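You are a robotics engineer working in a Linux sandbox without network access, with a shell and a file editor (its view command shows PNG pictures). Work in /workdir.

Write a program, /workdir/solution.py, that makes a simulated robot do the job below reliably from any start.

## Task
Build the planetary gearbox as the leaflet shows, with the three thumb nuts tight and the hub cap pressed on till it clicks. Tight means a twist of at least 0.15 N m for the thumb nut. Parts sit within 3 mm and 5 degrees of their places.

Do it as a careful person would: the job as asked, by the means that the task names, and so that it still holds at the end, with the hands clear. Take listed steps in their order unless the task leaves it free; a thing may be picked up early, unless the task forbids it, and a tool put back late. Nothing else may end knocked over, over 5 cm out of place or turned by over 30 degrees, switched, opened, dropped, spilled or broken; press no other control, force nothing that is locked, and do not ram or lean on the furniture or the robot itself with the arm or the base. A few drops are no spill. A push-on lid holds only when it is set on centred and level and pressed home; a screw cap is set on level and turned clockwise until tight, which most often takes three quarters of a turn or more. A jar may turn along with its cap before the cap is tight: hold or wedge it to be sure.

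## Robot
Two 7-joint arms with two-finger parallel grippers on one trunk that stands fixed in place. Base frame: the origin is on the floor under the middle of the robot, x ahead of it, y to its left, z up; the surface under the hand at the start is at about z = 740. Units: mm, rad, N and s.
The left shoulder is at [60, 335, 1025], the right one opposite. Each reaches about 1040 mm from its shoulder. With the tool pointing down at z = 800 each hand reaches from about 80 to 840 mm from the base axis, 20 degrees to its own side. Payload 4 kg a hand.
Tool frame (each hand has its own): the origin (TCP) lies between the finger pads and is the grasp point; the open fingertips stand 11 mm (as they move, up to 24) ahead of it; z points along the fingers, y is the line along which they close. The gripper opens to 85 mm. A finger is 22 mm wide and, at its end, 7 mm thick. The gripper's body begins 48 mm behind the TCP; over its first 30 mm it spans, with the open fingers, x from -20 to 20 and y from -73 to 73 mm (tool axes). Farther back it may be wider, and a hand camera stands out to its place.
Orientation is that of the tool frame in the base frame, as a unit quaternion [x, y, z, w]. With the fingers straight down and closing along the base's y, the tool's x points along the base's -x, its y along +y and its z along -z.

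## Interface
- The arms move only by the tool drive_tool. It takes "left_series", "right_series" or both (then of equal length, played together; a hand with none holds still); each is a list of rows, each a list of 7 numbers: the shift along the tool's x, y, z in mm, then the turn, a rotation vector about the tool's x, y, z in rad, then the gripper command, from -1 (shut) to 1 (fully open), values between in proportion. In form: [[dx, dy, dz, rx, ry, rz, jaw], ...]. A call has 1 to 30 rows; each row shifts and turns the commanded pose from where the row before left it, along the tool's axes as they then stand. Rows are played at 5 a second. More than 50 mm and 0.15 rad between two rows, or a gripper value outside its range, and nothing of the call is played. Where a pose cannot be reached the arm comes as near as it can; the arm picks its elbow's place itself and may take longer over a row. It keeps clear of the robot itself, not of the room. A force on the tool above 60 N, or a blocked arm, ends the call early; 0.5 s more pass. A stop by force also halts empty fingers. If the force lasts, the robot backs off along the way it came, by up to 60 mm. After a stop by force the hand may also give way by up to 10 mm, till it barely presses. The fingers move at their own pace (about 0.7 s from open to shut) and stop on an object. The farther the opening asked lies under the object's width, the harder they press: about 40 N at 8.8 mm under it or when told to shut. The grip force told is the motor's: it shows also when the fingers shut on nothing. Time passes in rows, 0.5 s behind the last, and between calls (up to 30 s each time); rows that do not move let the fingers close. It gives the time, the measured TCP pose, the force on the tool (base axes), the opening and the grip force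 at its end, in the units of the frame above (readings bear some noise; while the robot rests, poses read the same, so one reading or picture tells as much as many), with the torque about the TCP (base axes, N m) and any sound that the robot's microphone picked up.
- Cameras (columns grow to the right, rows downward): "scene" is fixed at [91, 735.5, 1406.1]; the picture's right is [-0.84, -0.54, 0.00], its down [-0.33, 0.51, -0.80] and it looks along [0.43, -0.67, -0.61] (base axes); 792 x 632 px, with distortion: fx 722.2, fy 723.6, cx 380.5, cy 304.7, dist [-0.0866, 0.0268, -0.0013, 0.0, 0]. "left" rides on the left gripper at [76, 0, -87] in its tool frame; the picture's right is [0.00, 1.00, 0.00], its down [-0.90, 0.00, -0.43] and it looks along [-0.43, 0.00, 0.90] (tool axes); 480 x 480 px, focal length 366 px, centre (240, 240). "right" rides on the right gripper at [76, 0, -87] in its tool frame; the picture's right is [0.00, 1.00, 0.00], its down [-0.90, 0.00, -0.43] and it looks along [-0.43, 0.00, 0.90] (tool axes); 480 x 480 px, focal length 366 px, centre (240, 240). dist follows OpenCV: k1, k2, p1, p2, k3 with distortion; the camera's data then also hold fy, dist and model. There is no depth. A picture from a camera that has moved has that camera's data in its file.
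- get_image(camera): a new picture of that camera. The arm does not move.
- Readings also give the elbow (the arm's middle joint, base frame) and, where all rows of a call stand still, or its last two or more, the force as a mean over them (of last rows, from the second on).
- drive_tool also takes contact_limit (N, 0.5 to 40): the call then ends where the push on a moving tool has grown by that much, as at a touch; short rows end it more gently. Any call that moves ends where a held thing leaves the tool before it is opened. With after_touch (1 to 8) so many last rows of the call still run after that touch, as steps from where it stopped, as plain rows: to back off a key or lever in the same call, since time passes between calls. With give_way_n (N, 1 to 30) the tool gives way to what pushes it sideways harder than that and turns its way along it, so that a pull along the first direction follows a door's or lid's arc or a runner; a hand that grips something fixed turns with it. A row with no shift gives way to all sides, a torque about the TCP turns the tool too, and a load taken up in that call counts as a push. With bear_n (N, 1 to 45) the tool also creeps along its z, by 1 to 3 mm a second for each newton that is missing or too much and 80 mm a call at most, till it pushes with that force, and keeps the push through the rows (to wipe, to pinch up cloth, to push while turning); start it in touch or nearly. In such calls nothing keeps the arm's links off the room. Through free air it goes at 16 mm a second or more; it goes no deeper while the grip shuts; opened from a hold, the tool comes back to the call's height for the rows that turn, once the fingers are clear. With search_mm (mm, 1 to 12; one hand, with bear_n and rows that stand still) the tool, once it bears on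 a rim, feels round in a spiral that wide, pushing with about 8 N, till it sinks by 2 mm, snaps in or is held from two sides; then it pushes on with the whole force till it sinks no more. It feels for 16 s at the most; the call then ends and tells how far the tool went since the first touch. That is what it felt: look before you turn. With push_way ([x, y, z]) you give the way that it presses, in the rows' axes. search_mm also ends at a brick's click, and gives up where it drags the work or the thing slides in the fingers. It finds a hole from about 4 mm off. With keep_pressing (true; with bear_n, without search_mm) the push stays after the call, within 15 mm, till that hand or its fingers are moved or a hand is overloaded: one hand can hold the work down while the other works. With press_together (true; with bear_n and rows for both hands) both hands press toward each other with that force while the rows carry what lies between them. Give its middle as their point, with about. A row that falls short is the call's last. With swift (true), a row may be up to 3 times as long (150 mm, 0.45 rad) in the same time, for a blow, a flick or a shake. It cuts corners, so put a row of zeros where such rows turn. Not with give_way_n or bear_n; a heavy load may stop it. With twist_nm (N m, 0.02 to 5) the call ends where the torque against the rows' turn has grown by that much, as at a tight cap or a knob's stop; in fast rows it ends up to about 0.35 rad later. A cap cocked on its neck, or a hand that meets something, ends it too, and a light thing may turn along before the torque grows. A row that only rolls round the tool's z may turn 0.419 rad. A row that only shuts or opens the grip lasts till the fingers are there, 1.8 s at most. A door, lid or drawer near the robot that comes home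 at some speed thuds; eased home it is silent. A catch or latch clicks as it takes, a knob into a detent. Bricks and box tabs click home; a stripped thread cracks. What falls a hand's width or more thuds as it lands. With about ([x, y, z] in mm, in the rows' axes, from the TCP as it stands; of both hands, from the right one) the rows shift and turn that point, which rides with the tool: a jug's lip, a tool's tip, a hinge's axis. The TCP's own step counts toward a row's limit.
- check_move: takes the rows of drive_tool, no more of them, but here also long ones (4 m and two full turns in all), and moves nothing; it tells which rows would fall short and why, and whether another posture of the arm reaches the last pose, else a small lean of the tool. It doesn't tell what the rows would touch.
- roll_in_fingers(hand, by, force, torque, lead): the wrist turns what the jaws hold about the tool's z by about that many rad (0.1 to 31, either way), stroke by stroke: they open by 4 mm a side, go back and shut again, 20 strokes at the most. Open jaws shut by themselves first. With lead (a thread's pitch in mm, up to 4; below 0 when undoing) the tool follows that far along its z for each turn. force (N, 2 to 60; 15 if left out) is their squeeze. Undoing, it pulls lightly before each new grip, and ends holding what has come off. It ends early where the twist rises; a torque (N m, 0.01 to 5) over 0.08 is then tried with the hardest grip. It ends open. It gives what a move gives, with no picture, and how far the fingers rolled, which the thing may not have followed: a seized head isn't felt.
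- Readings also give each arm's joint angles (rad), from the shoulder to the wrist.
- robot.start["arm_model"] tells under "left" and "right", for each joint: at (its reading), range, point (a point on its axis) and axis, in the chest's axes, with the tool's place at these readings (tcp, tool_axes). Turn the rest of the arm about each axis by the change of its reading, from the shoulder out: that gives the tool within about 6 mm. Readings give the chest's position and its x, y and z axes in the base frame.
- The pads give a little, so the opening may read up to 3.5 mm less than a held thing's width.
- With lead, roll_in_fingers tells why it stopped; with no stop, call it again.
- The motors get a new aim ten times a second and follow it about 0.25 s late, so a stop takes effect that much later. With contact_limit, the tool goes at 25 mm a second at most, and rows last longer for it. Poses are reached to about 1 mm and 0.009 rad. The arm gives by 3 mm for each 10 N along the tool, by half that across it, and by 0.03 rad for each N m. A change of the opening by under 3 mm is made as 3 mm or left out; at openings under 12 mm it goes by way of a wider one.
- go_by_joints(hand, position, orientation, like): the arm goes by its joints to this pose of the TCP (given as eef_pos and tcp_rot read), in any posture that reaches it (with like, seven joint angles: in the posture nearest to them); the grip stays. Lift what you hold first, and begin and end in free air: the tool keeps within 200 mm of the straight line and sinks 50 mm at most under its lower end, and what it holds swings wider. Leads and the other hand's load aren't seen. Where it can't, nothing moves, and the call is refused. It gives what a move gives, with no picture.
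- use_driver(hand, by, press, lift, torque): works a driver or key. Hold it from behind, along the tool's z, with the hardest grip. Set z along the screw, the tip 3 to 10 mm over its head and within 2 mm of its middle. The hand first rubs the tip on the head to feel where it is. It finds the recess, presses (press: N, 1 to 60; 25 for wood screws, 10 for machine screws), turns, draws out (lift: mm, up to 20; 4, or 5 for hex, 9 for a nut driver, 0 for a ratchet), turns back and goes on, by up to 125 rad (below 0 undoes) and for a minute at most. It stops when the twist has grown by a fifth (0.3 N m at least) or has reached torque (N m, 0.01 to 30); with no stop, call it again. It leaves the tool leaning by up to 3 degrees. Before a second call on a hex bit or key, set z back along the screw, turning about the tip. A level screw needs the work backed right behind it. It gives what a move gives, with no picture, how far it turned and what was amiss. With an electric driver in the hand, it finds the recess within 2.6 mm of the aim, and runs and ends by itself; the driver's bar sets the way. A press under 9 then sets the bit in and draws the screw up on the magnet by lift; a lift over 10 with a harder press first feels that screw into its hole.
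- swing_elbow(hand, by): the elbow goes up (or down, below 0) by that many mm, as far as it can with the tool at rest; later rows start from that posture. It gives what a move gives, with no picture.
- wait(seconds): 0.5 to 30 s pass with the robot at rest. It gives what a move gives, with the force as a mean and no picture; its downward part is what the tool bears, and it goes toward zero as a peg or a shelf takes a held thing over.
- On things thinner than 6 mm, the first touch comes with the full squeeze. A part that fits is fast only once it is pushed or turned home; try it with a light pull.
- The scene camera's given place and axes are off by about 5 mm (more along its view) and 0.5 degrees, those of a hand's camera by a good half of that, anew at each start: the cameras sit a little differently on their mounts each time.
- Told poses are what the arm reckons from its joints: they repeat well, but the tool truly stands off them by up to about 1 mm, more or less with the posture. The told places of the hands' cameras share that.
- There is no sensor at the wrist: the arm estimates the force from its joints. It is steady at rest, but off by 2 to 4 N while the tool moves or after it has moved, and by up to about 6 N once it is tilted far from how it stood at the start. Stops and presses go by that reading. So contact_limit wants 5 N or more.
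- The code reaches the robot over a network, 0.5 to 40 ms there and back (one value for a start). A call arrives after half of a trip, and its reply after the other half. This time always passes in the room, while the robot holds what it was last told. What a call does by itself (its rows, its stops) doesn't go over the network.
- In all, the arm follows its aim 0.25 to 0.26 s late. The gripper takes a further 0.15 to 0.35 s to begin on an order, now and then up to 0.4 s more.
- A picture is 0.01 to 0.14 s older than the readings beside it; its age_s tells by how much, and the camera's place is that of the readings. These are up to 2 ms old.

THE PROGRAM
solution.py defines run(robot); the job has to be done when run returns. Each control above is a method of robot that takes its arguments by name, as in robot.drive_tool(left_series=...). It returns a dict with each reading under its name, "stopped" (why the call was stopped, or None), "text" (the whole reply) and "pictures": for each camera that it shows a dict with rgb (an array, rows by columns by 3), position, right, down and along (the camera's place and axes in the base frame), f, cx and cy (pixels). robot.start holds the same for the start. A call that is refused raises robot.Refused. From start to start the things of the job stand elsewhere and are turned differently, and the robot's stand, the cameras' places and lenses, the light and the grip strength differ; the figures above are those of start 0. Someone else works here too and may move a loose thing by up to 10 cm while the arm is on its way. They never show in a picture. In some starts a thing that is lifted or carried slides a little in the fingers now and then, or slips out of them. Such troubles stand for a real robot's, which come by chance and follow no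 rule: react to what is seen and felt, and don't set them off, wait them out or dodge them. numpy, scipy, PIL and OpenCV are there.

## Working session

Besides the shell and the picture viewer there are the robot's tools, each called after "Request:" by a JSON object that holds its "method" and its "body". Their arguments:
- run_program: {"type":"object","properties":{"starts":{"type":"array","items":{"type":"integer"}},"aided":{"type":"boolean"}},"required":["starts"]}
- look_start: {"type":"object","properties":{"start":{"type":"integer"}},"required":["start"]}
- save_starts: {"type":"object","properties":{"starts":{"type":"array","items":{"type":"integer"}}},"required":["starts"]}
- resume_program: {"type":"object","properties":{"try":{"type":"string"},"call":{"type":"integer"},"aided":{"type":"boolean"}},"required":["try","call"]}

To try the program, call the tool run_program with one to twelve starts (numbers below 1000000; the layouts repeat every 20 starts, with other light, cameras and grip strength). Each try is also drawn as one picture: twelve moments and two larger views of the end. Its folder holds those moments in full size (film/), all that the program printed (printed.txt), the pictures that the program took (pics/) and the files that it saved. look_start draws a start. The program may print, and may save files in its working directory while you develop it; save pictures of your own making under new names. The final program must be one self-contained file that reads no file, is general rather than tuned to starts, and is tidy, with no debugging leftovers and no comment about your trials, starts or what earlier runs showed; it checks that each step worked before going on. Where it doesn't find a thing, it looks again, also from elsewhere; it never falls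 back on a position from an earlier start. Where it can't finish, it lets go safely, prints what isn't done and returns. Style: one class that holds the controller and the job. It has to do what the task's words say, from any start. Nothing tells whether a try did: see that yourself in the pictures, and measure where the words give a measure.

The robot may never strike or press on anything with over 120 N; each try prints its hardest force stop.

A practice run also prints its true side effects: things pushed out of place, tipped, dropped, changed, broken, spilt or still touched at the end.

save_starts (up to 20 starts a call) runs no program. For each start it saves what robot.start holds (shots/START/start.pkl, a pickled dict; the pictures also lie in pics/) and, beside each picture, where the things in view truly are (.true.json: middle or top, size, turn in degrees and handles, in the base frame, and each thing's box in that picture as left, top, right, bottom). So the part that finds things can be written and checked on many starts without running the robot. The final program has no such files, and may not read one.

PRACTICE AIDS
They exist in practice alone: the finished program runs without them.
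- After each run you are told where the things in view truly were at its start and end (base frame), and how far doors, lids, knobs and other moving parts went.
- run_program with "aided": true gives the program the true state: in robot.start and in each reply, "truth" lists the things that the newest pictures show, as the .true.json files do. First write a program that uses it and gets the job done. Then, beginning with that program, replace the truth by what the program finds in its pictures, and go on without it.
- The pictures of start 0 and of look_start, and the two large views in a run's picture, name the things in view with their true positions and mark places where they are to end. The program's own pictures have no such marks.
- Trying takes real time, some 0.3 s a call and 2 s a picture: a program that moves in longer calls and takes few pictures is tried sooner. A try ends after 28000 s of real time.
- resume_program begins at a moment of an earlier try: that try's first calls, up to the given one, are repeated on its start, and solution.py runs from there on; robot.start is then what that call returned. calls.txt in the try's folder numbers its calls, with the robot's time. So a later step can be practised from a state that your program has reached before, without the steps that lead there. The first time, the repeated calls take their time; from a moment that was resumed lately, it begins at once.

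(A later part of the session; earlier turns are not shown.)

```bash
cd /workdir && cat dev/e_survey.py dev/f_room.py
```

```text
    # ------------------------------------------------------------------ finding things

    def mask(self, view, colour):
        """The pixels of one of the parts' colours, judged against the colour of the wood."""
        red, yellow = np.moveaxis(view.hue - self.wood[view.hand], 2, 0)
        found = {"orange": (red > 0.36) & (red > 0.65 * yellow),
                 "yellow": yellow - np.maximum(red, 0) > 0.36,
                 "teal": (red < -0.45) & (yellow > red + 0.3),
                 "blue": (yellow < -0.42) & (yellow <= red + 0.3)}
        coloured = np.any(list(found.values()), axis=0)
        found["grey"] = (red + yellow < -0.2) & ~coloured
        found["wood"] = ~(coloured | found["grey"])
        return found[colour].astype(np.uint8)

    def finger_mask(self, view, margin=2.0):
        mask = np.zeros(view.light.shape, np.uint8)
        for low, high in self.finger_boxes(view.width):
            corners = self.corners(np.array(low) - margin, np.array(high) + margin)
            for side in ((1, 1, 1), (1, -1, 1)):
                pixels = self.project(view, self.carry(view.tool, corners * side))
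                cv2.fillConvexPoly(mask, cv2.convexHull(pixels.round().astype(np.int32)), 1)
        return mask

    def off_table(self, view):
        """The pixels that show the floor, a wall or the leaflet."""
        camera = self.camera(view)
        pixels = np.dstack(np.meshgrid(*map(np.arange, view.light.shape[::-1])))
        ways = (pixels - view.centre) / view.focal @ camera[:3, :2].T + camera[:3, 2]
        cells = self.cells(camera[:3, 3] + ways * (camera[2, 3] - TABLE) / np.maximum(-ways[..., 2:], 0.01))
        return (~self.top_of_table | (self.ground > BOARD_TOP + 1))[cells].astype(np.uint8)

    def blobs(self, view, colour, level=BOARD_TOP + 7):
        """Patches of a colour: their place, area in mm², outline and looks."""
        hidden = self.finger_mask(view) | self.off_table(view)
        mask = self.mask(view, colour) & (1 - (hidden | self.gearbox_mask(view, colour)))
        mask = cv2.morphologyEx(mask, cv2.MORPH_CLOSE, np.ones((3, 3), np.uint8))
        mask = cv2.morphologyEx(mask, cv2.MORPH_OPEN, np.ones((3, 3), np.uint8))
        wood = self.mask(view, "wood")
        cv2.rectangle(hidden, (0, 0), hidden.shape[::-1], 1, 3)
        found = []
        for outline in cv2.findContours(mask, cv2.RETR_EXTERNAL, cv2.CHAIN_APPROX_SIMPLE)[0]:
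            filled = cv2.drawContours(np.zeros_like(mask), [outline], -1, 1, -1)
            moments = cv2.moments(filled, True)
            if moments["m00"] < 12:
                continue
            pixel = np.array([moments["m10"], moments["m01"]]) / moments["m00"]
            place, camera = self.on_level(view, pixel, level), self.camera(view)
            around = cv2.dilate(filled, np.ones((11, 11), np.uint8)) > filled
            light = view.light[filled > 0] / np.median(view.light[around])
            found.append(SimpleNamespace(
                colour=colour, place=place, pixel=pixel, filled=filled,
                area=moments["m00"] * ((place - camera[:3, 3]) @ camera[:3, 2] / view.focal) ** 2,
                whole=not hidden[around].any(), on_wood=wood[around].mean(),
                bright=np.percentile(light, 80), dark=(light < 0.55).mean()))
        return found

    def gearbox_mask(self, view, colour="grey"):
        """The pixels where the plate and the parts on it may show this colour."""
        mask = np.zeros(view.light.shape, np.uint8)
        for name, pose in self.gearbox():
            if colour in ("grey", SHAPES[name].colour):
                mask |= self.outline_of(name, pose, view, mask.shape)
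        return cv2.dilate(mask, np.ones((7, 7), np.uint8))

    def gearbox(self):
        """The plate and the parts on it, with their poses."""
        return [] if self.plate is None else [(name, self.plate @ pose) for name, pose in [("plate", np.eye(4))] + self.built]

    def wood_map(self, views):
        """Maps of the table: the share of the views of each cell that show wood there, and whether any shows it."""
        places = self.cell_places(TABLE + 7)
        shown, seen = np.zeros((2, *MAP_SIZE), np.float32)
        for view in views:
            grid = self.project(view, places).astype(np.float32)
            clear = 1 - self.finger_mask(view, 5)
            seen += cv2.remap(clear, grid, None, cv2.INTER_NEAREST)
            shown += cv2.remap(self.mask(view, "wood") & clear & (view.light > 50), grid, None, cv2.INTER_NEAREST)
        return shown / np.maximum(seen, 1), np.minimum(seen, 1)

    def from_above(self, hand, x, ys):
        """Pictures of this hand's half of the table, from which it also learns the colour of the wood."""
        views = [self.look_at(hand, (x, SIDE[hand] * y, 1065), (0, 0, 0)) for y in ys]
        self.wood[hand] = np.median(np.vstack([v.hue[(v.light > 50) & (v.hue.sum(2) > 0.15)] for v in views]), axis=0)
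        return views

    def overview(self, hand, ahead=0.0):
        y = SIDE[hand] * self.plate[1, 3]
        return self.from_above(hand, np.clip(self.plate[0, 3] - 70 + ahead, 330, 590), (y - 60, y + 100, y + 260, y + 400))

    def survey(self, views):
        """Notes anew what lies on the half of the table that these views show."""
        self.sightings = [s for s in self.sightings if s.hand != views[0].hand] + self.note_sightings(views)
        self.chart_clutter(views, views[2].tool[:3, 3], np.array([330, 380]))

    def note_sightings(self, views):
        """Lists the patches that may be parts, each from the view that shows it best."""
        found = []
        for view in views:
            for colour in TALLEST:
                for blob in self.blobs(view, colour):
                    if blob.on_wood > 0.4 or self.from_plate(blob.place) < 15:
                        slant = np.linalg.norm(blob.place[:2] - self.camera(view)[:2, 3])
                        found.append((slant + 1000 * (not blob.whole), len(found), blob))
        kept = []
        for _, _, blob in sorted(found):
            if all(other.colour != blob.colour or np.linalg.norm(other.place - blob.place) > 5 + 0.55 * other.area ** 0.5
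                   for other in kept):
                blob.filled, blob.hand, blob.not_a = None, views[0].hand, set()
                kept.append(blob)
        return kept

    def find_plate(self):
        """Looks for the plate from above, as a square with wood all round it, and notes its rough pose."""
        radius = np.hypot(*np.mgrid[-62:63, -62:63]) * MAP_CELL
        inside, outside = radius < 76, (radius > 110) & (radius < 124)
        for x, y in ((500, 0), (420, 120), (590, 120)):
            views = self.from_above("right", x, (y,)) + self.from_above("left", x, (y,))
            wood, seen = self.wood_map(views)
            score = cv2.filter2D(seen - wood, -1, inside / inside.sum()) + cv2.filter2D(wood, -1, 1.5 * outside / outside.sum())
            middle = np.array(np.unravel_index(score.argmax(), MAP_SIZE)) * MAP_CELL + MAP_CORNER
            view = min(views, key=lambda v: np.linalg.norm(self.project(v, np.r_[middle, TABLE]) - v.centre + (0, 70)))
            fit = max((self.fit("plate", self.pose((*middle, TABLE), (0, 0, angle)), [view], (9, 9, 3, 0.005, 0.005, 0.15),
                                (9, 6, 4, 3, 2, 1.5, 1, 1)) for angle in np.radians(np.arange(0, 90, 10))), key=lambda f: f.support)
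            fit = self.plate_in(self.look_at(self.nearer_hand(fit.pose[:3, 3] + 150 * UP), fit.pose[:3, 3], (-10, 0, 170)), fit.pose)
            if fit.support > SEEN + 0.05:
                self.plate = self.pose((*fit.pose[:2, 3], TABLE), (0, 0, self.yaw(fit.pose)))
                return
        raise Unfinished("the plate was not found")

    def find_board(self, side, views):
        """A parts board, first by the pattern of its pegs and then by its edges."""
        spots = np.array([b.place[:2] for b in self.sightings if b.area < 3000])
        pegs = np.array(FIXTURES[side], float)
        guesses = []
        for angle in np.radians(np.arange(0, 360, 2.5)):
            turned = pegs @ self.spin(angle)[:2, :2].T
            middles = (spots[:, None] - turned).reshape(-1, 2)
            gaps = np.linalg.norm((middles[:, None] + turned)[:, :, None] - spots, axis=3).min(2)
            votes = np.exp(-0.5 * (gaps / 6) ** 2).sum(1)
            guesses.append((-votes.max(), angle, *middles[votes.argmax()]))
        fits = [self.fit("board", self.pose((x, y, TABLE), (0, 0, angle)), views, (6, 6, 0.1, 1e-4, 1e-4, 0.04),
                         (5, 4, 3, 2, 2, 1.5)) for _, angle, x, y in sorted(guesses)[:6]]
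        return max(fits, key=lambda f: f.support)

    def plate_in(self, view, guess):
        """The plate's pose in one close view, trying each way that its pins may point."""
        guess = self.fit("plate", guess, [view], (7, 7, 6, 0.008, 0.008, 0.05), (12, 9, 6, 4, 3, 2)).pose
        fits = [self.fit("plate", pose, [view], (3, 3, 3, 0.01, 0.01, 0.02), (2, 1.5, 1, 1, 1),
                         [(name, pose @ at) for name, at in self.built])
                for pose in (guess @ self.spin(k * np.pi / 2) for k in range(4))]
        return max(fits, key=lambda f: f.support)

    def solve_mount(self, hand, views, fits):
        """Works out how the camera sits on its hand, and where the plate is, from its views."""
        marks = np.array([(*p, 8) for p in SCREWS] + [(*p, 30) for p in PINS])
        seen = [self.project(view, self.carry(fit.pose, marks)) for view, fit in zip(views, fits)]
        first = self.pose((*fits[0].pose[:2, 3], TABLE), (0, 0, self.yaw(fits[0].pose)))

        def unpack(x):
            self.mount[hand] = self.nominal_mount @ self.pose(x[:3], x[3:6] / 100)
            return first @ self.pose(x[6:9], x[9:] / 100)

        def misses(x):
            points = self.carry(unpack(x), marks)
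            pixels = np.concatenate([(self.project(view, points) - target).ravel() for view, target in zip(views, seen)])
            return np.r_[pixels / 0.5, x / (3, 3, 3, 0.5, 0.5, 0.5, 50, 50, 0.2, 0.15, 0.15, 50)]

        return unpack(least_squares(misses, np.zeros(12)).x)

    def calibrate(self, hand):
        middle, side = self.plate[:3, 3], SIDE[hand]
        views, fits = [], []
        for turn, offset in ((-1.2, (-30, 0, 180)), (-1.2, (5, 0, 95)), (0, (5, 0, 95)), (1.4, (5, 0, 95))):
            view = self.look_at(hand, middle, offset, side * turn)
            fit = self.plate_in(view, fits[-1].pose if fits else self.plate)
            if fit.support > 0.4:
                views.append(view)
                fits.append(fit)
        if len(views) < 3:
            raise Unfinished("the plate could not be measured")
        self.plate = self.solve_mount(hand, views, fits)
        return views

    def outline_of(self, name, pose, view, shape, corner=(0, 0)):
        """The pixels that a part covers, in a window of that shape with that corner."""
        mask = np.zeros(shape, np.uint8)
        for hull in self.models[name].hulls:
            pixels = self.project(view, self.carry(pose, hull)) - corner
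            cv2.fillConvexPoly(mask, cv2.convexHull((pixels * 8).astype(np.int32)), 1, cv2.LINE_8, 3)
        return mask

    def meet(self, views, pixels):
        """The point nearest to the rays through one pixel of each view."""
        rays = [self.ray(view, pixel) for view, pixel in zip(views, pixels)]
        across = [np.eye(3) - np.outer(way, way) for _, way in rays]
        return np.linalg.solve(sum(across), sum(a @ eye for a, (eye, _) in zip(across, rays)))

    def attitudes(self, name):
        """Rotations that cover the ways in which a part may lie, the level ones first."""
        tilts = [0] if name in TWO_FACED else [0, 180]
        if name not in ("ring", "spider"):
            tilts += range(18, 91 if name in TWO_FACED else 163, 18)
        return [self.pose(turn=np.radians(tilt) * np.array([np.cos(a), np.sin(a), 0]))
                for tilt in tilts
                for a in np.linspace(0, 2 * np.pi, max(1, round(18 * np.sin(np.radians(tilt)))), endpoint=False)]

    @staticmethod
    def turns(name):
        """Turns about a part's axis, of which one is near enough to any for a fit."""
        fold = SHAPES[name].fold
        return np.linspace(0, 2 * np.pi / max(fold, 1), {0: 1, 3: 12, 6: 6}.get(fold, 3), endpoint=False)

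    def other_face(self, name, pose):
        """The pose of a two-faced part with its other face taken for its foot."""
        return pose @ self.pose((0, 0, self.models[name].height), (0, np.pi, 0))

    def recognise(self, name, views, blobs):
        """The pose of a part from its patch in two or more views, however it lies."""
        model = self.models[name]
        middle = self.meet(views, [blob.pixel for blob in blobs])
        windows = []
        for view, blob in zip(views, blobs):
            x, y, w, h = cv2.boundingRect(blob.filled)
            windows.append((view, np.pad(blob.filled[y:y + h, x:x + w], 25), np.array([x - 25, y - 25])))

        def overlap(pose):
            masks = [(self.outline_of(name, pose, view, patch.shape, corner), patch) for view, patch, corner in windows]
            return sum((a & b).sum() for a, b in masks) / sum((a | b).sum() for a, b in masks)

        def centred(attitude):
            pose = self.pose(middle) @ attitude @ self.pose(-model.middle)
            moments = [(cv2.moments(self.outline_of(name, pose, view, patch.shape, corner), True), corner)
                       for view, patch, corner in windows]
            pixels = [np.array([m["m10"], m["m01"]]) / max(m["m00"], 1) + corner for m, corner in moments]
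            return self.pose(middle - self.meet(views, pixels)) @ pose

        def merit(fit):
            return (fit.support - 0.2) * fit.count ** 0.5 * (0.5 + overlap(fit.pose))

        def best_fit(poses, slack):
            fits = [self.fit(name, pose @ phase, views, slack, (4, 3, 2, 1.5)) for pose in poses for phase in phases]
            return max((self.fit(name, fit.pose, views, slack, (2, 1.5, 1, 1, 1, 1)) for fit in sorted(fits, key=merit)[-5:]), key=merit)

        phases = [self.spin(turn) for turn in self.turns(name)]
        poses = [centred(attitude) for attitude in self.attitudes(name)]
        level = [pose for pose in poses if abs(pose[2, 2]) > 0.999]
        level += [self.pose((*middle[:2], z)) for z in (TABLE, BOARD_TOP)]
        leaning = sorted((pose for pose in poses if abs(pose[2, 2]) < 0.999), key=overlap, reverse=True)
        best = best_fit(level, (4, 4, 4, 1e-3, 1e-3, 0.2))
        free = best_fit([best.pose] + leaning[:6 if model.shape.fold else 16], (4, 4, 4, 0.2, 0.2, 0.2))
        if abs(free.pose[2, 2]) < np.cos(LEVEL) and merit(free) > 1.05 * merit(best):
            best = free
        if name in TWO_FACED and best.pose[2, 2] < 0:
            best = best._replace(pose=self.other_face(name, best.pose))
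        return best, overlap(best.pose)

    def may_be(self, name, blob):
        """Whether a patch has the colour and the size of this part."""
        least, _, most = AREAS[name]
        return blob.colour == SHAPES[name].colour and least * blob.whole < blob.area < most

    def inspect(self, name, place, within=30.0):
        """Looks closely at a place from two sides. Returns the part if it is there."""
        hand = self.nearer_hand(place + 110 * UP)
        offsets = ((30, -35, 170), (-25, 35, 170)) if name == "ring" else ((55, -30, 95), (0, 35, 95))
        views, blobs = [], []
        for offset in offsets:
            views.append(self.look_at(hand, place, offset))
            found = [b for b in self.blobs(views[-1], SHAPES[name].colour) if self.may_be(name, b)]
            blobs.append(min(found, key=lambda b: np.linalg.norm(b.place - place), default=None))
            if blobs[-1] is None or np.linalg.norm(blobs[-1].place - place) > within:
                return None
        fit, overlap = self.recognise(name, views, blobs)
        if fit.support < 0.43 or overlap < 0.5:
            return None
        part = Part(name, fit.pose, fit.support)
        self.chart_clutter(views, place, 90, part)
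        return part

    def locate(self, name):
        """Finds a loose part of this kind, and looks over the table again where it is not as noted."""
        def doubt(blob):
            unlike = {"spacer": blob.bright < 0.9, "cap": blob.bright < 0.9, "bearing": blob.dark < 0.1}.get(name, 0)
            return abs(np.log(blob.area / AREAS[name][1])) + unlike + 0.7 * (not blob.whole) + 0.7 * (blob.hand != first)

        first = "left" if name in ("bearing", "sun", "planet", "spacer") else "right"
        rounds = [(None, 0, 1.2), (first, 0, 1.5), (OTHER[first], 0, 9)]
        for hand, ahead, most_doubt in rounds + [(hand, ahead, 9) for ahead in (-110, 90) for hand in (first, OTHER[first])]:
            if hand:
                self.survey(self.overview(hand, ahead))
            for blob in sorted((b for b in self.sightings if self.may_be(name, b) and doubt(b) < most_doubt), key=doubt):
                if name not in blob.not_a:
                    part = self.inspect(name, blob.place)
                    near = [b for b in self.sightings if b.colour == blob.colour and np.linalg.norm(b.place - blob.place) < 15]
                    for other in near:
                        other.not_a |= set(SHAPES) if part else {name}
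                    if part:
                        return part
        raise Unfinished(f"no {name} was found")

    # ------------------------------------------------------------------ keeping clear of things

    @staticmethod
    def cells(points):
        index = ((points[..., :2] - MAP_CORNER) / MAP_CELL + 0.5).astype(int)
        return index[..., 0].clip(0, MAP_SIZE[0] - 1), index[..., 1].clip(0, MAP_SIZE[1] - 1)

    @staticmethod
    def cell_places(z):
        places = np.dstack(np.meshgrid(*map(np.arange, MAP_SIZE), indexing="ij")) * MAP_CELL + MAP_CORNER
        return np.dstack([places, np.full(MAP_SIZE, z)])

    def from_plate(self, points):
        """How far outside the plate's square these points lie."""
        return np.abs(self.carry(np.linalg.inv(self.plate), points)[..., :2]).max(-1) - 78

    def chart_table(self, wood, seen):
        """Maps where the table's top is, and takes what lies beyond its ends for walls."""
        rows = wood.sum(1) > 0.35 * seen.sum(1)
        front = rows & (self.cell_places(TABLE)[:, 0, 0] < self.plate[0, 3] - 90)
        columns = wood[front].sum(0) > 0.35 * seen[front].sum(0)
        self.top_of_table = np.outer(rows, columns)
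        self.ground[:, ~columns] = TABLE + 600

    def chart_ground(self, wood):
        """Maps the heights of the boards and of the leaflet that leans behind the plate."""
        places = self.cell_places(TABLE)
        off_boards = np.min([(np.abs(self.carry(np.linalg.inv(board), places)[..., :2]) - (145, 135)).max(2)
                             for board in self.boards], axis=0)
        behind = (wood < 0.7) & (places[..., 0] > self.plate[0, 3] + 60) & (self.from_plate(places) > 10) & (off_boards > 45)
        behind = cv2.morphologyEx((behind & (self.ground == TABLE)).astype(np.uint8), cv2.MORPH_OPEN, np.ones((3, 3), np.uint8))
        _, patches, sizes, _ = cv2.connectedComponentsWithStats(cv2.morphologyEx(behind, cv2.MORPH_CLOSE, np.ones((11, 11), np.uint8)))
        behind &= sizes[patches, cv2.CC_STAT_AREA] * MAP_CELL ** 2 > 3000
        behind = cv2.morphologyEx(np.maximum.accumulate(behind), cv2.MORPH_CLOSE, np.ones((1, 61), np.uint8))
        self.ground = np.maximum(self.ground, TABLE + 2 * MAP_CELL * cv2.distanceTransform(behind, cv2.DIST_L2, 3))
        self.ground[off_boards < 0] = BOARD_TOP

    def heights(self):
        """The map of all that stands on the table."""
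        heights = np.maximum(self.ground, self.clutter)
        for name, pose in self.gearbox():
            for solid in SHAPES[name].solids:
                rims = [np.c_[xy + (solid.x, solid.y), np.full(len(xy), solid.top)] for xy in map(self.polygon, (solid.outer, solid.inner))]
                cells = [np.transpose(self.cells(self.carry(pose, rim))[::-1]).astype(np.int32) for rim in rims]
                heights = np.maximum(heights, cv2.fillPoly(np.zeros_like(heights), cells, pose[2, 3] + solid.top))
        return heights

    def chart_clutter(self, views, middle, span, part=None):
        """Maps how high the loose things round a place may stand, as far as all views agree."""
        places = self.cell_places(TABLE)
        region = (np.abs(places[..., :2] - middle[:2]) < span).all(2)
        levels = np.arange(3, 61, 3.0)
        points = places[region] + levels[:, None, None] * UP
        seen, filled = np.zeros(points.shape[:2], int), np.ones(points.shape[:2], bool)
        for view in views:
            tallest = np.max([self.mask(view, colour) * height for colour, height in TALLEST.items()], axis=0)
            known = self.finger_mask(view) | self.gearbox_mask(view) | self.off_table(view)
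            if part:
                known |= cv2.dilate(self.outline_of(part.name, part.pose, view, known.shape), np.ones((7, 7), np.uint8))
            tallest = np.pad(np.where(known, -1.0, cv2.medianBlur(tallest, 3)), 1, constant_values=-1)
            column, row = np.moveaxis((self.project(view, points) + 1.5).astype(int).clip(0, len(tallest) - 1), 2, 0)
            found = tallest[row, column]
            seen += found >= 0
            filled &= (found < 0) | (found >= levels[:, None])
        heights = TABLE + ((filled & (seen > 1)) * (levels[:, None] + 2)).max(0)
        self.clutter[region] = np.where((seen > 1).any(0) | bool(part), heights, self.clutter[region])

    def hand_points(self, closed, opening):
        """Points in the tool's frame all over the hand, as its fingers go from one opening to the other."""
        def grid(low, high, gaps):
            lines = [np.linspace(a, b, int(np.ceil((b - a) / gap)) + 1) for a, b, gap in zip(low, high, gaps)]
            return np.array(np.meshgrid(*lines)).reshape(3, -1).T

        fingers = []
        for (low, near), (far, high), gaps in zip(self.finger_boxes(closed), self.finger_boxes(opening),
                                                  ((4, 4, 13), (9, 7, 16), (10, 11, 15))):
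            fingers.append(grid(low, (*high[:2], near[2]), gaps))
        fingers = np.vstack(fingers)
        body = [grid(*box, (15, 15, 40)) for box in HAND_BODY] + [grid(*WRIST, (50, 50, 100))]
        return np.vstack([fingers, fingers * (1, -1, 1)] + body)

    def crowding(self, tools, points):
        """How badly the hand meets things in each of these poses: 0 with room to spare, 10 where it dips 2.5 mm into one."""
        points = self.carry_all(tools.astype(np.float32), points.astype(np.float32))
        heights, cells = self.heights(), self.cells(points)
        cost = np.zeros(len(tools))
        for margin, weight, deepest in ((0, 4, 10), (1, 1.5, 3), (2, 0.5, 3), (4, 0.15, 3), (7, 0.05, 3)):
            near = cv2.dilate(heights, cv2.getStructuringElement(cv2.MORPH_ELLIPSE, (2 * margin + 1,) * 2))
            cost += weight * (near[cells] + 1 - points[..., 2]).max(1).clip(0, deepest)
        return cost

    def free_spots(self, radius):
        """Places on the bare table with room for this radius, and how much room they have."""
        bare = (self.heights() <= TABLE + 1) & self.top_of_table
        room = cv2.distanceTransform(bare.astype(np.uint8), cv2.DIST_L2, 3)[::10, ::10] * MAP_CELL
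        if room.max() <= radius:
            raise Setback("there is no free place on the table")
        return self.cell_places(TABLE)[::10, ::10][room > radius], room[room > radius]
```

```bash
cd /workdir && cat dev/g_pick.py dev/h_place.py
```

```text
    # ------------------------------------------------------------------ taking parts

    def tool_poses(self, grip, turns, pitches, depths, offsets):
        """Poses of the tool in a part's frame, with the middle of the band so deep between the pads."""
        attitudes = np.array([self.spin(turn) @ self.pose((0, grip.middle, np.mean(grip.band)), (0, pitch, 0)) @ DOWN @ self.spin(flip)
                              for turn in turns for pitch in pitches for flip in (0, np.pi)])
        shifts = np.array([self.pose((offset, 0, depth - self.tip(grip.width))) for depth in depths for offset in offsets])
        return (attitudes[:, None] @ shifts).reshape(-1, 4, 4)

    def rated_holds(self, part, tools, costs):
        """The holds with these poses for either hand, the best first."""
        if not len(tools):
            return []
        width, world = GRIPS[part.name].width, part.pose @ tools
        strains = {hand: np.maximum(self.strain(hand, world), self.strain(hand, self.backed(world, APPROACH))) for hand in SIDE}
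        costs = costs + sum(8.0 * (np.linalg.norm((world - bad)[:, :3] * (40, 40, 40, 1), axis=(1, 2)) < 25) for bad in self.bad_grasps)
        rough = costs + self.crowding(world, self.tip_corners(width + 7))
        holds = []
        for hand in SIDE:
            keep = np.argsort(rough + strains[hand])[:300]
            for spare, cost in ((13, 0), (7, 1.5)):
                points = self.hand_points(width, width + spare)
                total = cost + self.crowding(world[keep], points) + 0.5 * self.crowding(self.backed(world[keep], 15), points)
                holds += [Hold(hand, tools[k], width, width + spare, c + costs[k] + strains[hand][k]) for k, c in zip(keep, total)]
        return sorted(holds, key=lambda hold: hold.cost)

    def tip_corners(self, width):
        return np.array([(x, y, self.tip(width)) for x in (-11, 11) for y in (-width / 2 - 3, width / 2 + 3)])

    def straight_holds(self, part):
        """Holds along the part's axis, with which it can go straight into the gearbox."""
        grip = GRIPS[part.name]
        turns = np.radians(grip.phase + 360 / grip.fold * np.arange(grip.fold if grip.middle else grip.fold // 2))
        offsets = (0,) if grip.middle or part.name == "nut" else (0, -3, 3)
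        tools = self.tool_poses(grip, turns, (0,), np.mean(grip.band) - np.array(grip.levels), offsets)
        aside = np.abs((tools[:, :3, 0] * tools[:, :3, 3]).sum(1))
        return self.rated_holds(part, tools, 0.6 * aside + 0.4 * (tools[:, 2, 3] - tools[:, 2, 3].min()))

    def slanted_holds(self, part, lean):
        """Holds at any slant, with which the part can be set down upright (lean 0) or on its side (a right angle)."""
        grip, model = GRIPS[part.name], self.models[part.name]
        body = np.vstack([self.corners(*box) for box in HAND_BODY]) + 6 * UP
        tools, costs = [], []
        for slant in np.radians((0, 12, 24, 34, 43, 51, 57)):
            flat = self.tool_poses(grip, (0,), (lean + slant,), np.arange(-2, 9.0), np.arange(-9, 10.0))
            back = np.linalg.inv(flat)
            band = back[:, None, :3, 3] + back[:, None, :3, 2] * (np.arange(*grip.band) + 0.5)[:, None]
            bite = ((np.abs(band[..., 0]) < 10) & (band[..., 2] < self.tip(grip.width) - 1)).sum(1)
            tips, rest = (self.carry_all(flat, points) for points in (self.tip_corners(grip.width), body))
            over_table = np.minimum(*((p[..., 0] + model.radius if lean else p[..., 2]).min(1) for p in (tips, rest)))
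            cost = 8 * np.exp(-bite / 2.5) + np.maximum(1.5 - over_table, 0) + 2 * slant ** 2
            sound = (bite >= 3) & (over_table > -3) & (tips[..., 2].min(1) > grip.ledge + 0.5)
            tools.append(flat[sound])
            costs.append(cost[sound])
        turns = np.array([self.spin(np.radians(grip.phase + 360 * k / grip.fold)) for k in range(grip.fold)])
        tools, costs = (turns[:, None] @ np.vstack(tools)).reshape(-1, 4, 4), np.tile(np.concatenate(costs), grip.fold)
        tilts = np.arccos(np.clip(-tools[:, :3, 2] @ part.pose[2, :3], -1, 1))
        return self.rated_holds(part, tools[tilts < 1.1], (costs + 2 * tilts ** 2)[tilts < 1.1])

    def set_down(self, hand, name, held, lean=0.0, onward=None):
        """The best pose in which to leave a part on the table, and its cost.

        held is its pose in the hand, and onward what it costs each hand to seat it afterwards.
        """
        model, tool = self.models[name], np.linalg.inv(held)
        axis = np.cross(tool[:3, 2], UP)
        axis /= np.linalg.norm(axis) + 1e-9
        pitch = np.arccos(np.clip(-tool[2, 2], -1, 1))
        again = self.pose(model.middle, axis * (lean / 2 - pitch)) @ self.pose(-model.middle) @ tool
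        resting = self.pose((0, 0, model.radius if lean else model.middle[2]), -lean * axis) @ self.pose(-model.middle)
        spots, room = self.free_spots(model.radius + 4)
        poses = np.array([self.spin(turn) @ resting for turn in np.radians(np.arange(0, 360, 30))])[:, None].repeat(len(spots), 1)
        poses[..., :3, 3] += spots
        costs = np.tile(6 * np.exp((model.radius - room) / 18) + np.abs(spots[:, 1] - self.plate[1, 3]) / 250, len(poses))
        poses = poses.reshape(-1, 4, 4)
        costs += np.maximum(self.strain(hand, poses @ tool), self.strain(hand, self.lifted(poses @ tool, 60)))
        costs += np.min([self.strain(other, poses @ again @ self.spin(flip)) + (onward or {}).get(other, 0)
                         for other in SIDE for flip in (0, np.pi)], axis=0)
        keep = np.argsort(costs)[:80]
        width = GRIPS[name].width
        costs = costs[keep] + self.crowding(self.lifted(poses[keep] @ tool, 5), self.hand_points(width, width + 10))
        return poses[keep[costs.argmin()]], costs.min()

    def plans(self, part, seat):
        """The ways to bring the part to its seat, or first to a better place, the best first."""
        def best(holds, count):
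            return [hold for hand in SIDE for hold in [h for h in holds if h.hand == hand][:count]]

        plans = []
        if self.tilt(part.pose) < LEVEL:
            for hold in best(self.straight_holds(part), 16):
                target, cost = self.placing(hold.hand, seat, np.linalg.inv(hold.tool))
                plans.append(Plan(hold.cost + cost, part, hold, self.plate @ target, True))
        if min((plan.cost for plan in plans), default=np.inf) > 8:
            grip, lying = GRIPS[part.name], self.tilt(part.pose) > 1.2
            tools = self.tool_poses(grip, np.radians([grip.phase]), (0,), (np.mean(grip.band) - grip.levels[0],), (0,))
            onward = {hand: min(self.placing(hand, seat, np.linalg.inv(tool))[1] for tool in tools) for hand in SIDE}
            ways = [(part, 0, 6)] + [(part, np.pi / 2, 20)] * int(lying)
            if lying and part.name in TWO_FACED:
                ways.append((part._replace(pose=self.other_face(part.name, part.pose)), 0, 6))
            for seen_as, lean, extra in ways:
                for hold in best(self.slanted_holds(seen_as, lean), 60)[::10]:
                    goal, cost = self.set_down(hold.hand, part.name, np.linalg.inv(hold.tool), lean, onward)
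                    plans.append(Plan(hold.cost + cost + extra, seen_as, hold, goal, False))
        return sorted(plans, key=lambda plan: plan.cost)

    def choose_plan(self, part, seat):
        """The best plan that the arm can follow."""
        for plan in self.plans(part, seat):
            hand, grasp, release = plan.hold.hand, plan.part.pose @ plan.hold.tool, plan.goal @ plan.hold.tool
            above = self.lifted(release, max(TABLE + HOVER - plan.goal[2, 3], 15))
            if self.within_reach(hand, self.backed(grasp, APPROACH), grasp, self.lifted(grasp, 60), above, release):
                return plan
        self.set_posture("left")
        self.set_posture("right")
        raise Setback(f"the {part.name} is out of reach")

    def check_hold(self, hand):
        if self.held and self.held.hand == hand and abs(self.width(hand) - self.held.width) > 3.5:
            name, self.held = self.held.name, None
            raise Setback(f"the {name} is not in the fingers")

    def touch_limit(self, hand):
        """The push that ends a careful move, before it would shift a held part in the fingers."""
        return float(np.clip(0.3 * self.reading[hand + "_grasp_force"], 7, 9)) if self.held else 9.0

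    def pick(self, part, hold):
        """Takes the part after a last look at it. Returns whether the hand holds it."""
        hand = hold.hand
        self.bad_grasps.append(part.pose @ hold.tool)
        if not self.reach(hand, self.backed(part.pose @ hold.tool, APPROACH), opening=hold.opening):
            return False
        fit = self.fit(part.name, part.pose, [self.look(hand)], (1, 1, 0.2, 0.005, 0.005, 0.03), (3, 2, 1.5, 1))
        if fit.support < 0.65 * part.support:
            return False
        tool = fit.pose @ hold.tool
        if not self.move(hand, self.backed(tool, APPROACH - 3), tool, step=6, contact_limit=self.touch_limit(hand)):
            self.move(hand, opening=max(hold.width - 12, 0), rest=1)
        if abs(self.width(hand) - hold.width) > 3:
            self.let_go(hand, hold.opening)
            return False
        self.bad_grasps.pop()
        self.held = SimpleNamespace(hand=hand, name=part.name, width=hold.width, pose=np.linalg.inv(self.tool(hand)) @ fit.pose)
        self.held.pose[1, 3] = np.linalg.inv(hold.tool)[1, 3]
        around = np.linalg.norm(self.cell_places(0)[..., :2] - part.pose[:2, 3], axis=2) < self.models[part.name].radius + 6
        self.clutter[around] = TABLE + 20
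        self.move(hand, self.lifted(tool, 8), self.lifted(tool, 24), step=8)
        return True

    def let_go(self, hand, opening):
        self.held = None
        self.move(hand, opening=opening, rest=1)
        self.move(hand, self.backed(self.aim[hand], 10), self.backed(self.aim[hand], APPROACH), step=20)

    def measure_held(self, view):
        """Brings the held part's pose in the hand up to date, also where it has slid in the fingers."""
        name, guess = self.held.name, view.tool @ self.held.pose
        best = self.fit(name, guess, [view], (1, 0.5, 0.3, 0.005, 0.01, 0.1), (4, 3, 2, 1.5, 1, 1), frame=view.tool)
        slid = max((self.fit(name, self.lifted(guess, z), [view], (1, 0.5, 3, 0.01, 0.15, 0.1), (6, 4, 3, 2, 1.5, 1, 1),
                             frame=view.tool) for z in (-7, -3, 0, 3)), key=lambda fit: fit.support)
        if slid.support > 1.12 * best.support:
            best = slid
        if best.support < SEEN - 0.05:
            raise Setback(f"the {name} does not lie well in the fingers")
        self.held.pose = np.linalg.inv(view.tool) @ best.pose
        return best

    def put_down(self, hand, goal):
        """Sets the held part down in this pose, by feel."""
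        if self.reach(hand, self.lifted(goal @ np.linalg.inv(self.held.pose), 20)):
            tool = goal @ np.linalg.inv(self.held.pose)
            self.move(hand, *(self.lifted(tool, z) for z in (6, 4, 2, 0.5, -1, -2.5, -4)), step=4, contact_limit=7)
            self.let_go(hand, self.held.width + 10)
        else:
            raise Setback("the free place is out of reach")

    # ------------------------------------------------------------------ fitting parts

    def phase(self, seat):
        """How the part has to be turned on the plate to mesh with those that are there."""
        gears = [(np.arctan2(pose[1, 3], pose[0, 3]), self.yaw(pose)) for name, pose in self.built if name == "planet"]
        sun = next((self.yaw(pose) for name, pose in self.built if name == "sun"), 0.0)
        if seat.name == "planet":
            return 2 * np.arctan2(seat.y, seat.x) - sun + np.pi / 12
        if seat.name == "ring":
            return np.angle(sum(np.exp(36j * (at + (turn - at) / 3 + np.pi / 36)) for at, turn in gears)) / 36
        return 0.0

    def placing(self, hand, seat, held):
        """The best of the poses in the plate's frame that seat the part, and its cost."""
        count = {"planet": 12, "spider": 3}.get(seat.name, 36)
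        phase = self.phase(seat)
        targets = np.array([self.pose((seat.x, seat.y, seat.z), (0, 0, phase + 2 * np.pi * k / count)) for k in range(count)])
        tools = targets @ np.linalg.inv(held)
        across = tools[:, :2, 3] if GRIPS[seat.name].middle else tools[:, :2, 1]
        askew = self.wrap(np.degrees(np.arctan2(across[:, 1], across[:, 0])) - seat.across, seat.period or 1)
        world = self.plate @ tools
        body = self.hand_points(20, 20)
        costs = (askew / 12) ** 2 + self.strain(hand, self.lifted(world, max(HOVER - seat.z, 10))) + self.crowding(world, body[body[:, 2] < -45])
        return targets[costs.argmin()], costs.min()

    def track_plate(self, view, others=()):
        """Brings the plate's pose up to date as this view has it. Returns whether it was seen."""
        others = self.gearbox()[1:] + list(others)
        fit = self.fit("plate", self.plate, [view], (1.5, 1.5, 0.7, 0.002, 0.002, 0.01), (4, 3, 2, 1.5, 1, 1), others)
        if fit.support < 0.55:
            wide = self.fit("plate", self.plate, [view], (6, 6, 0.7, 0.002, 0.002, 0.08), (14, 10, 7, 5, 3, 2, 1.5, 1, 1), others)
            fit = max(fit, wide, key=lambda f: f.support)
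        if fit.support > SEEN + 0.05:
            self.plate = fit.pose
        return fit.support > SEEN + 0.05

    def gap(self, hand, target):
        """How far the held part still stands above its seat."""
        return (self.tool(hand) @ self.held.pose - self.plate @ target)[2, 3]

    def over(self, target, z):
        """The tool's pose with the held part's foot at this height over the plate's underside."""
        return self.lifted(self.plate @ target @ np.linalg.inv(self.held.pose), z - target[2, 3])

    def sight(self, hand, seat, target):
        """Measures the held part and the plate in one picture. Returns the part's target."""
        view = self.look(hand)
        self.measure_held(view)
        if not self.track_plate(view, [(seat.name, view.tool @ self.held.pose)]):
            raise Setback("the plate is not where it was")
        if seat.name not in ("planet", "ring", "spider"):
            target = target @ self.spin(self.yaw(np.linalg.inv(self.plate @ target) @ view.tool @ self.held.pose))
        return target

    def lower(self, hand, seat, target):
        """Lowers the held part till it touches, slowly where it enters and where it ends."""
        levels = np.r_[np.arange(seat.entry + 1, seat.entry - 5, -1.5), seat.z + np.arange(7.5, -4, -1.5)]
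        levels = np.unique(levels[levels < seat.z + self.gap(hand, target)].round(1))[::-1]
        self.move(hand, *(self.over(target, z) for z in levels), step=4, contact_limit=self.touch_limit(hand))

    def wriggle(self, hand, seat, target):
        """Turns a toothed part under a light push till it drops in."""
        stuck = self.gap(hand, target)
        for angle in WRIGGLES.get(seat.name, ()):
            target = target @ self.spin(angle)
            self.move(hand, self.over(target, seat.z + self.gap(hand, target)), rest=2, bear_n=6)
            if self.gap(hand, target) < stuck - 2.5:
                return self.lower(hand, seat, target)

    def insert(self, hand, seat):
        """Brings the held part to its seat and leaves it there."""
        target, _ = self.placing(hand, seat, self.held.pose)
        if seat.name == "nut":
            target = target @ self.spin(self.stroke_start(hand, seat) - self.wrist_turn(hand, self.over(target, HOVER))[2])
        if not self.reach(hand, self.over(target, max(HOVER, seat.entry + 10))):
            raise Setback("the gearbox is out of reach")
        for attempt, nudge in enumerate(NUDGES):
            target = self.sight(hand, seat, target)
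            aim = self.pose(self.plate[:3, :3].T @ self.tool(hand)[:3, :3] @ (*nudge, 0)) @ target
            if not attempt:
                self.move(hand, self.over(aim, max(HOVER - 6, seat.entry + 3)))
            self.steer(hand, self.over(aim, seat.entry + 3), step=5, contact_limit=self.touch_limit(hand))
            self.lower(hand, seat, aim)
            if self.gap(hand, target) > seat.play and (attempt or seat.name == "wheel"):
                self.wriggle(hand, seat, aim)
            if self.gap(hand, target) < seat.play and self.gap(hand, self.sight(hand, seat, target)) < seat.play + 0.7:
                break
            self.move(hand, self.lifted(self.aim[hand], seat.entry + 5 - seat.z - self.gap(hand, target)), step=5, rest=1)
        else:
            raise Setback(f"the {seat.name} does not go home")
        width, self.held = self.held.width, None
        if seat.name == "nut":
            self.stroke(hand, STROKE)
        self.let_go(hand, width + 8)

    def view_seat(self, seat):
        """A picture of the gearbox from above this seat. The plate is found anew if it has moved."""
        for _ in range(3):
            place = self.carry(self.plate, (seat.x, seat.y, seat.z))
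            hand = self.nearer_hand(place + 95 * UP)
            turn = np.clip(self.wrist_turn(hand, self.aim[hand])[2], -1.2, 1.2)
            view = self.look_at(hand, place, (-10, 0, 95), turn)
            if self.track_plate(view):
                return view
            self.find_plate()
        raise Unfinished("the plate could not be measured")

    def follow_gears(self, view):
        """Notes how the sun and the planets are turned."""
        for k, (name, pose) in enumerate(self.built):
            if name in ("sun", "planet"):
                others = self.gearbox()
                _, at = others.pop(k + 1)
                fit = max((self.fit(name, at @ self.spin(a), [view], (0.3, 0.3, 0.3, 0.003, 0.003, 0.1), (3, 2, 1.5, 1), others)
                           for a in (0, -0.17, 0.17)), key=lambda f: f.support)
                self.built[k] = name, self.pose(pose[:3, 3], (0, 0, self.yaw(np.linalg.inv(self.plate) @ fit.pose)))

    def review(self, seat):
        """Looks whether the part sits in its seat, and notes it as built if so. Returns it if it is stuck above."""
        def support(fit):
            if seat.name != "spacer":
                return fit.support
            top = self.carry(fit.pose, np.c_[self.polygon(5.8), np.full(72, 18)])
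            column, row = self.project(view, top).round().astype(int).clip(0, len(view.light) - 1).T
            return fit.support * min(self.mask(view, "grey")[row, column].mean() / 0.7, 1) ** 2

        view = self.view_seat(seat)
        turns = (0,) if seat.name == "spider" else self.turns(seat.name)
        fits = [self.fit(seat.name, self.plate @ self.pose((seat.x, seat.y, z), (0, 0, self.phase(seat) + turn)), [view],
                         (0.5, 0.5, 2, 0.03, 0.03, 0.1), (3, 2, 1.5, 1, 1), self.gearbox())
                for z in np.arange(seat.z, seat.entry + 4, 3.5) for turn in turns]
        best = max(fits, key=support)
        seated = max((f for f in fits if f.pose[2, 3] - self.plate[2, 3] < seat.z + seat.play + 0.5), key=support, default=None)
        if seated and support(seated) > max(SEEN, 0.85 * support(best)):
            self.built.append((seat.name, self.pose((seat.x, seat.y, seat.z), (0, 0, self.yaw(np.linalg.inv(self.plate) @ seated.pose)))))
            best = None
        self.follow_gears(view)
        if best and support(best) > SEEN + 0.1:
            return Part(seat.name, best.pose, best.support)
        return None
```

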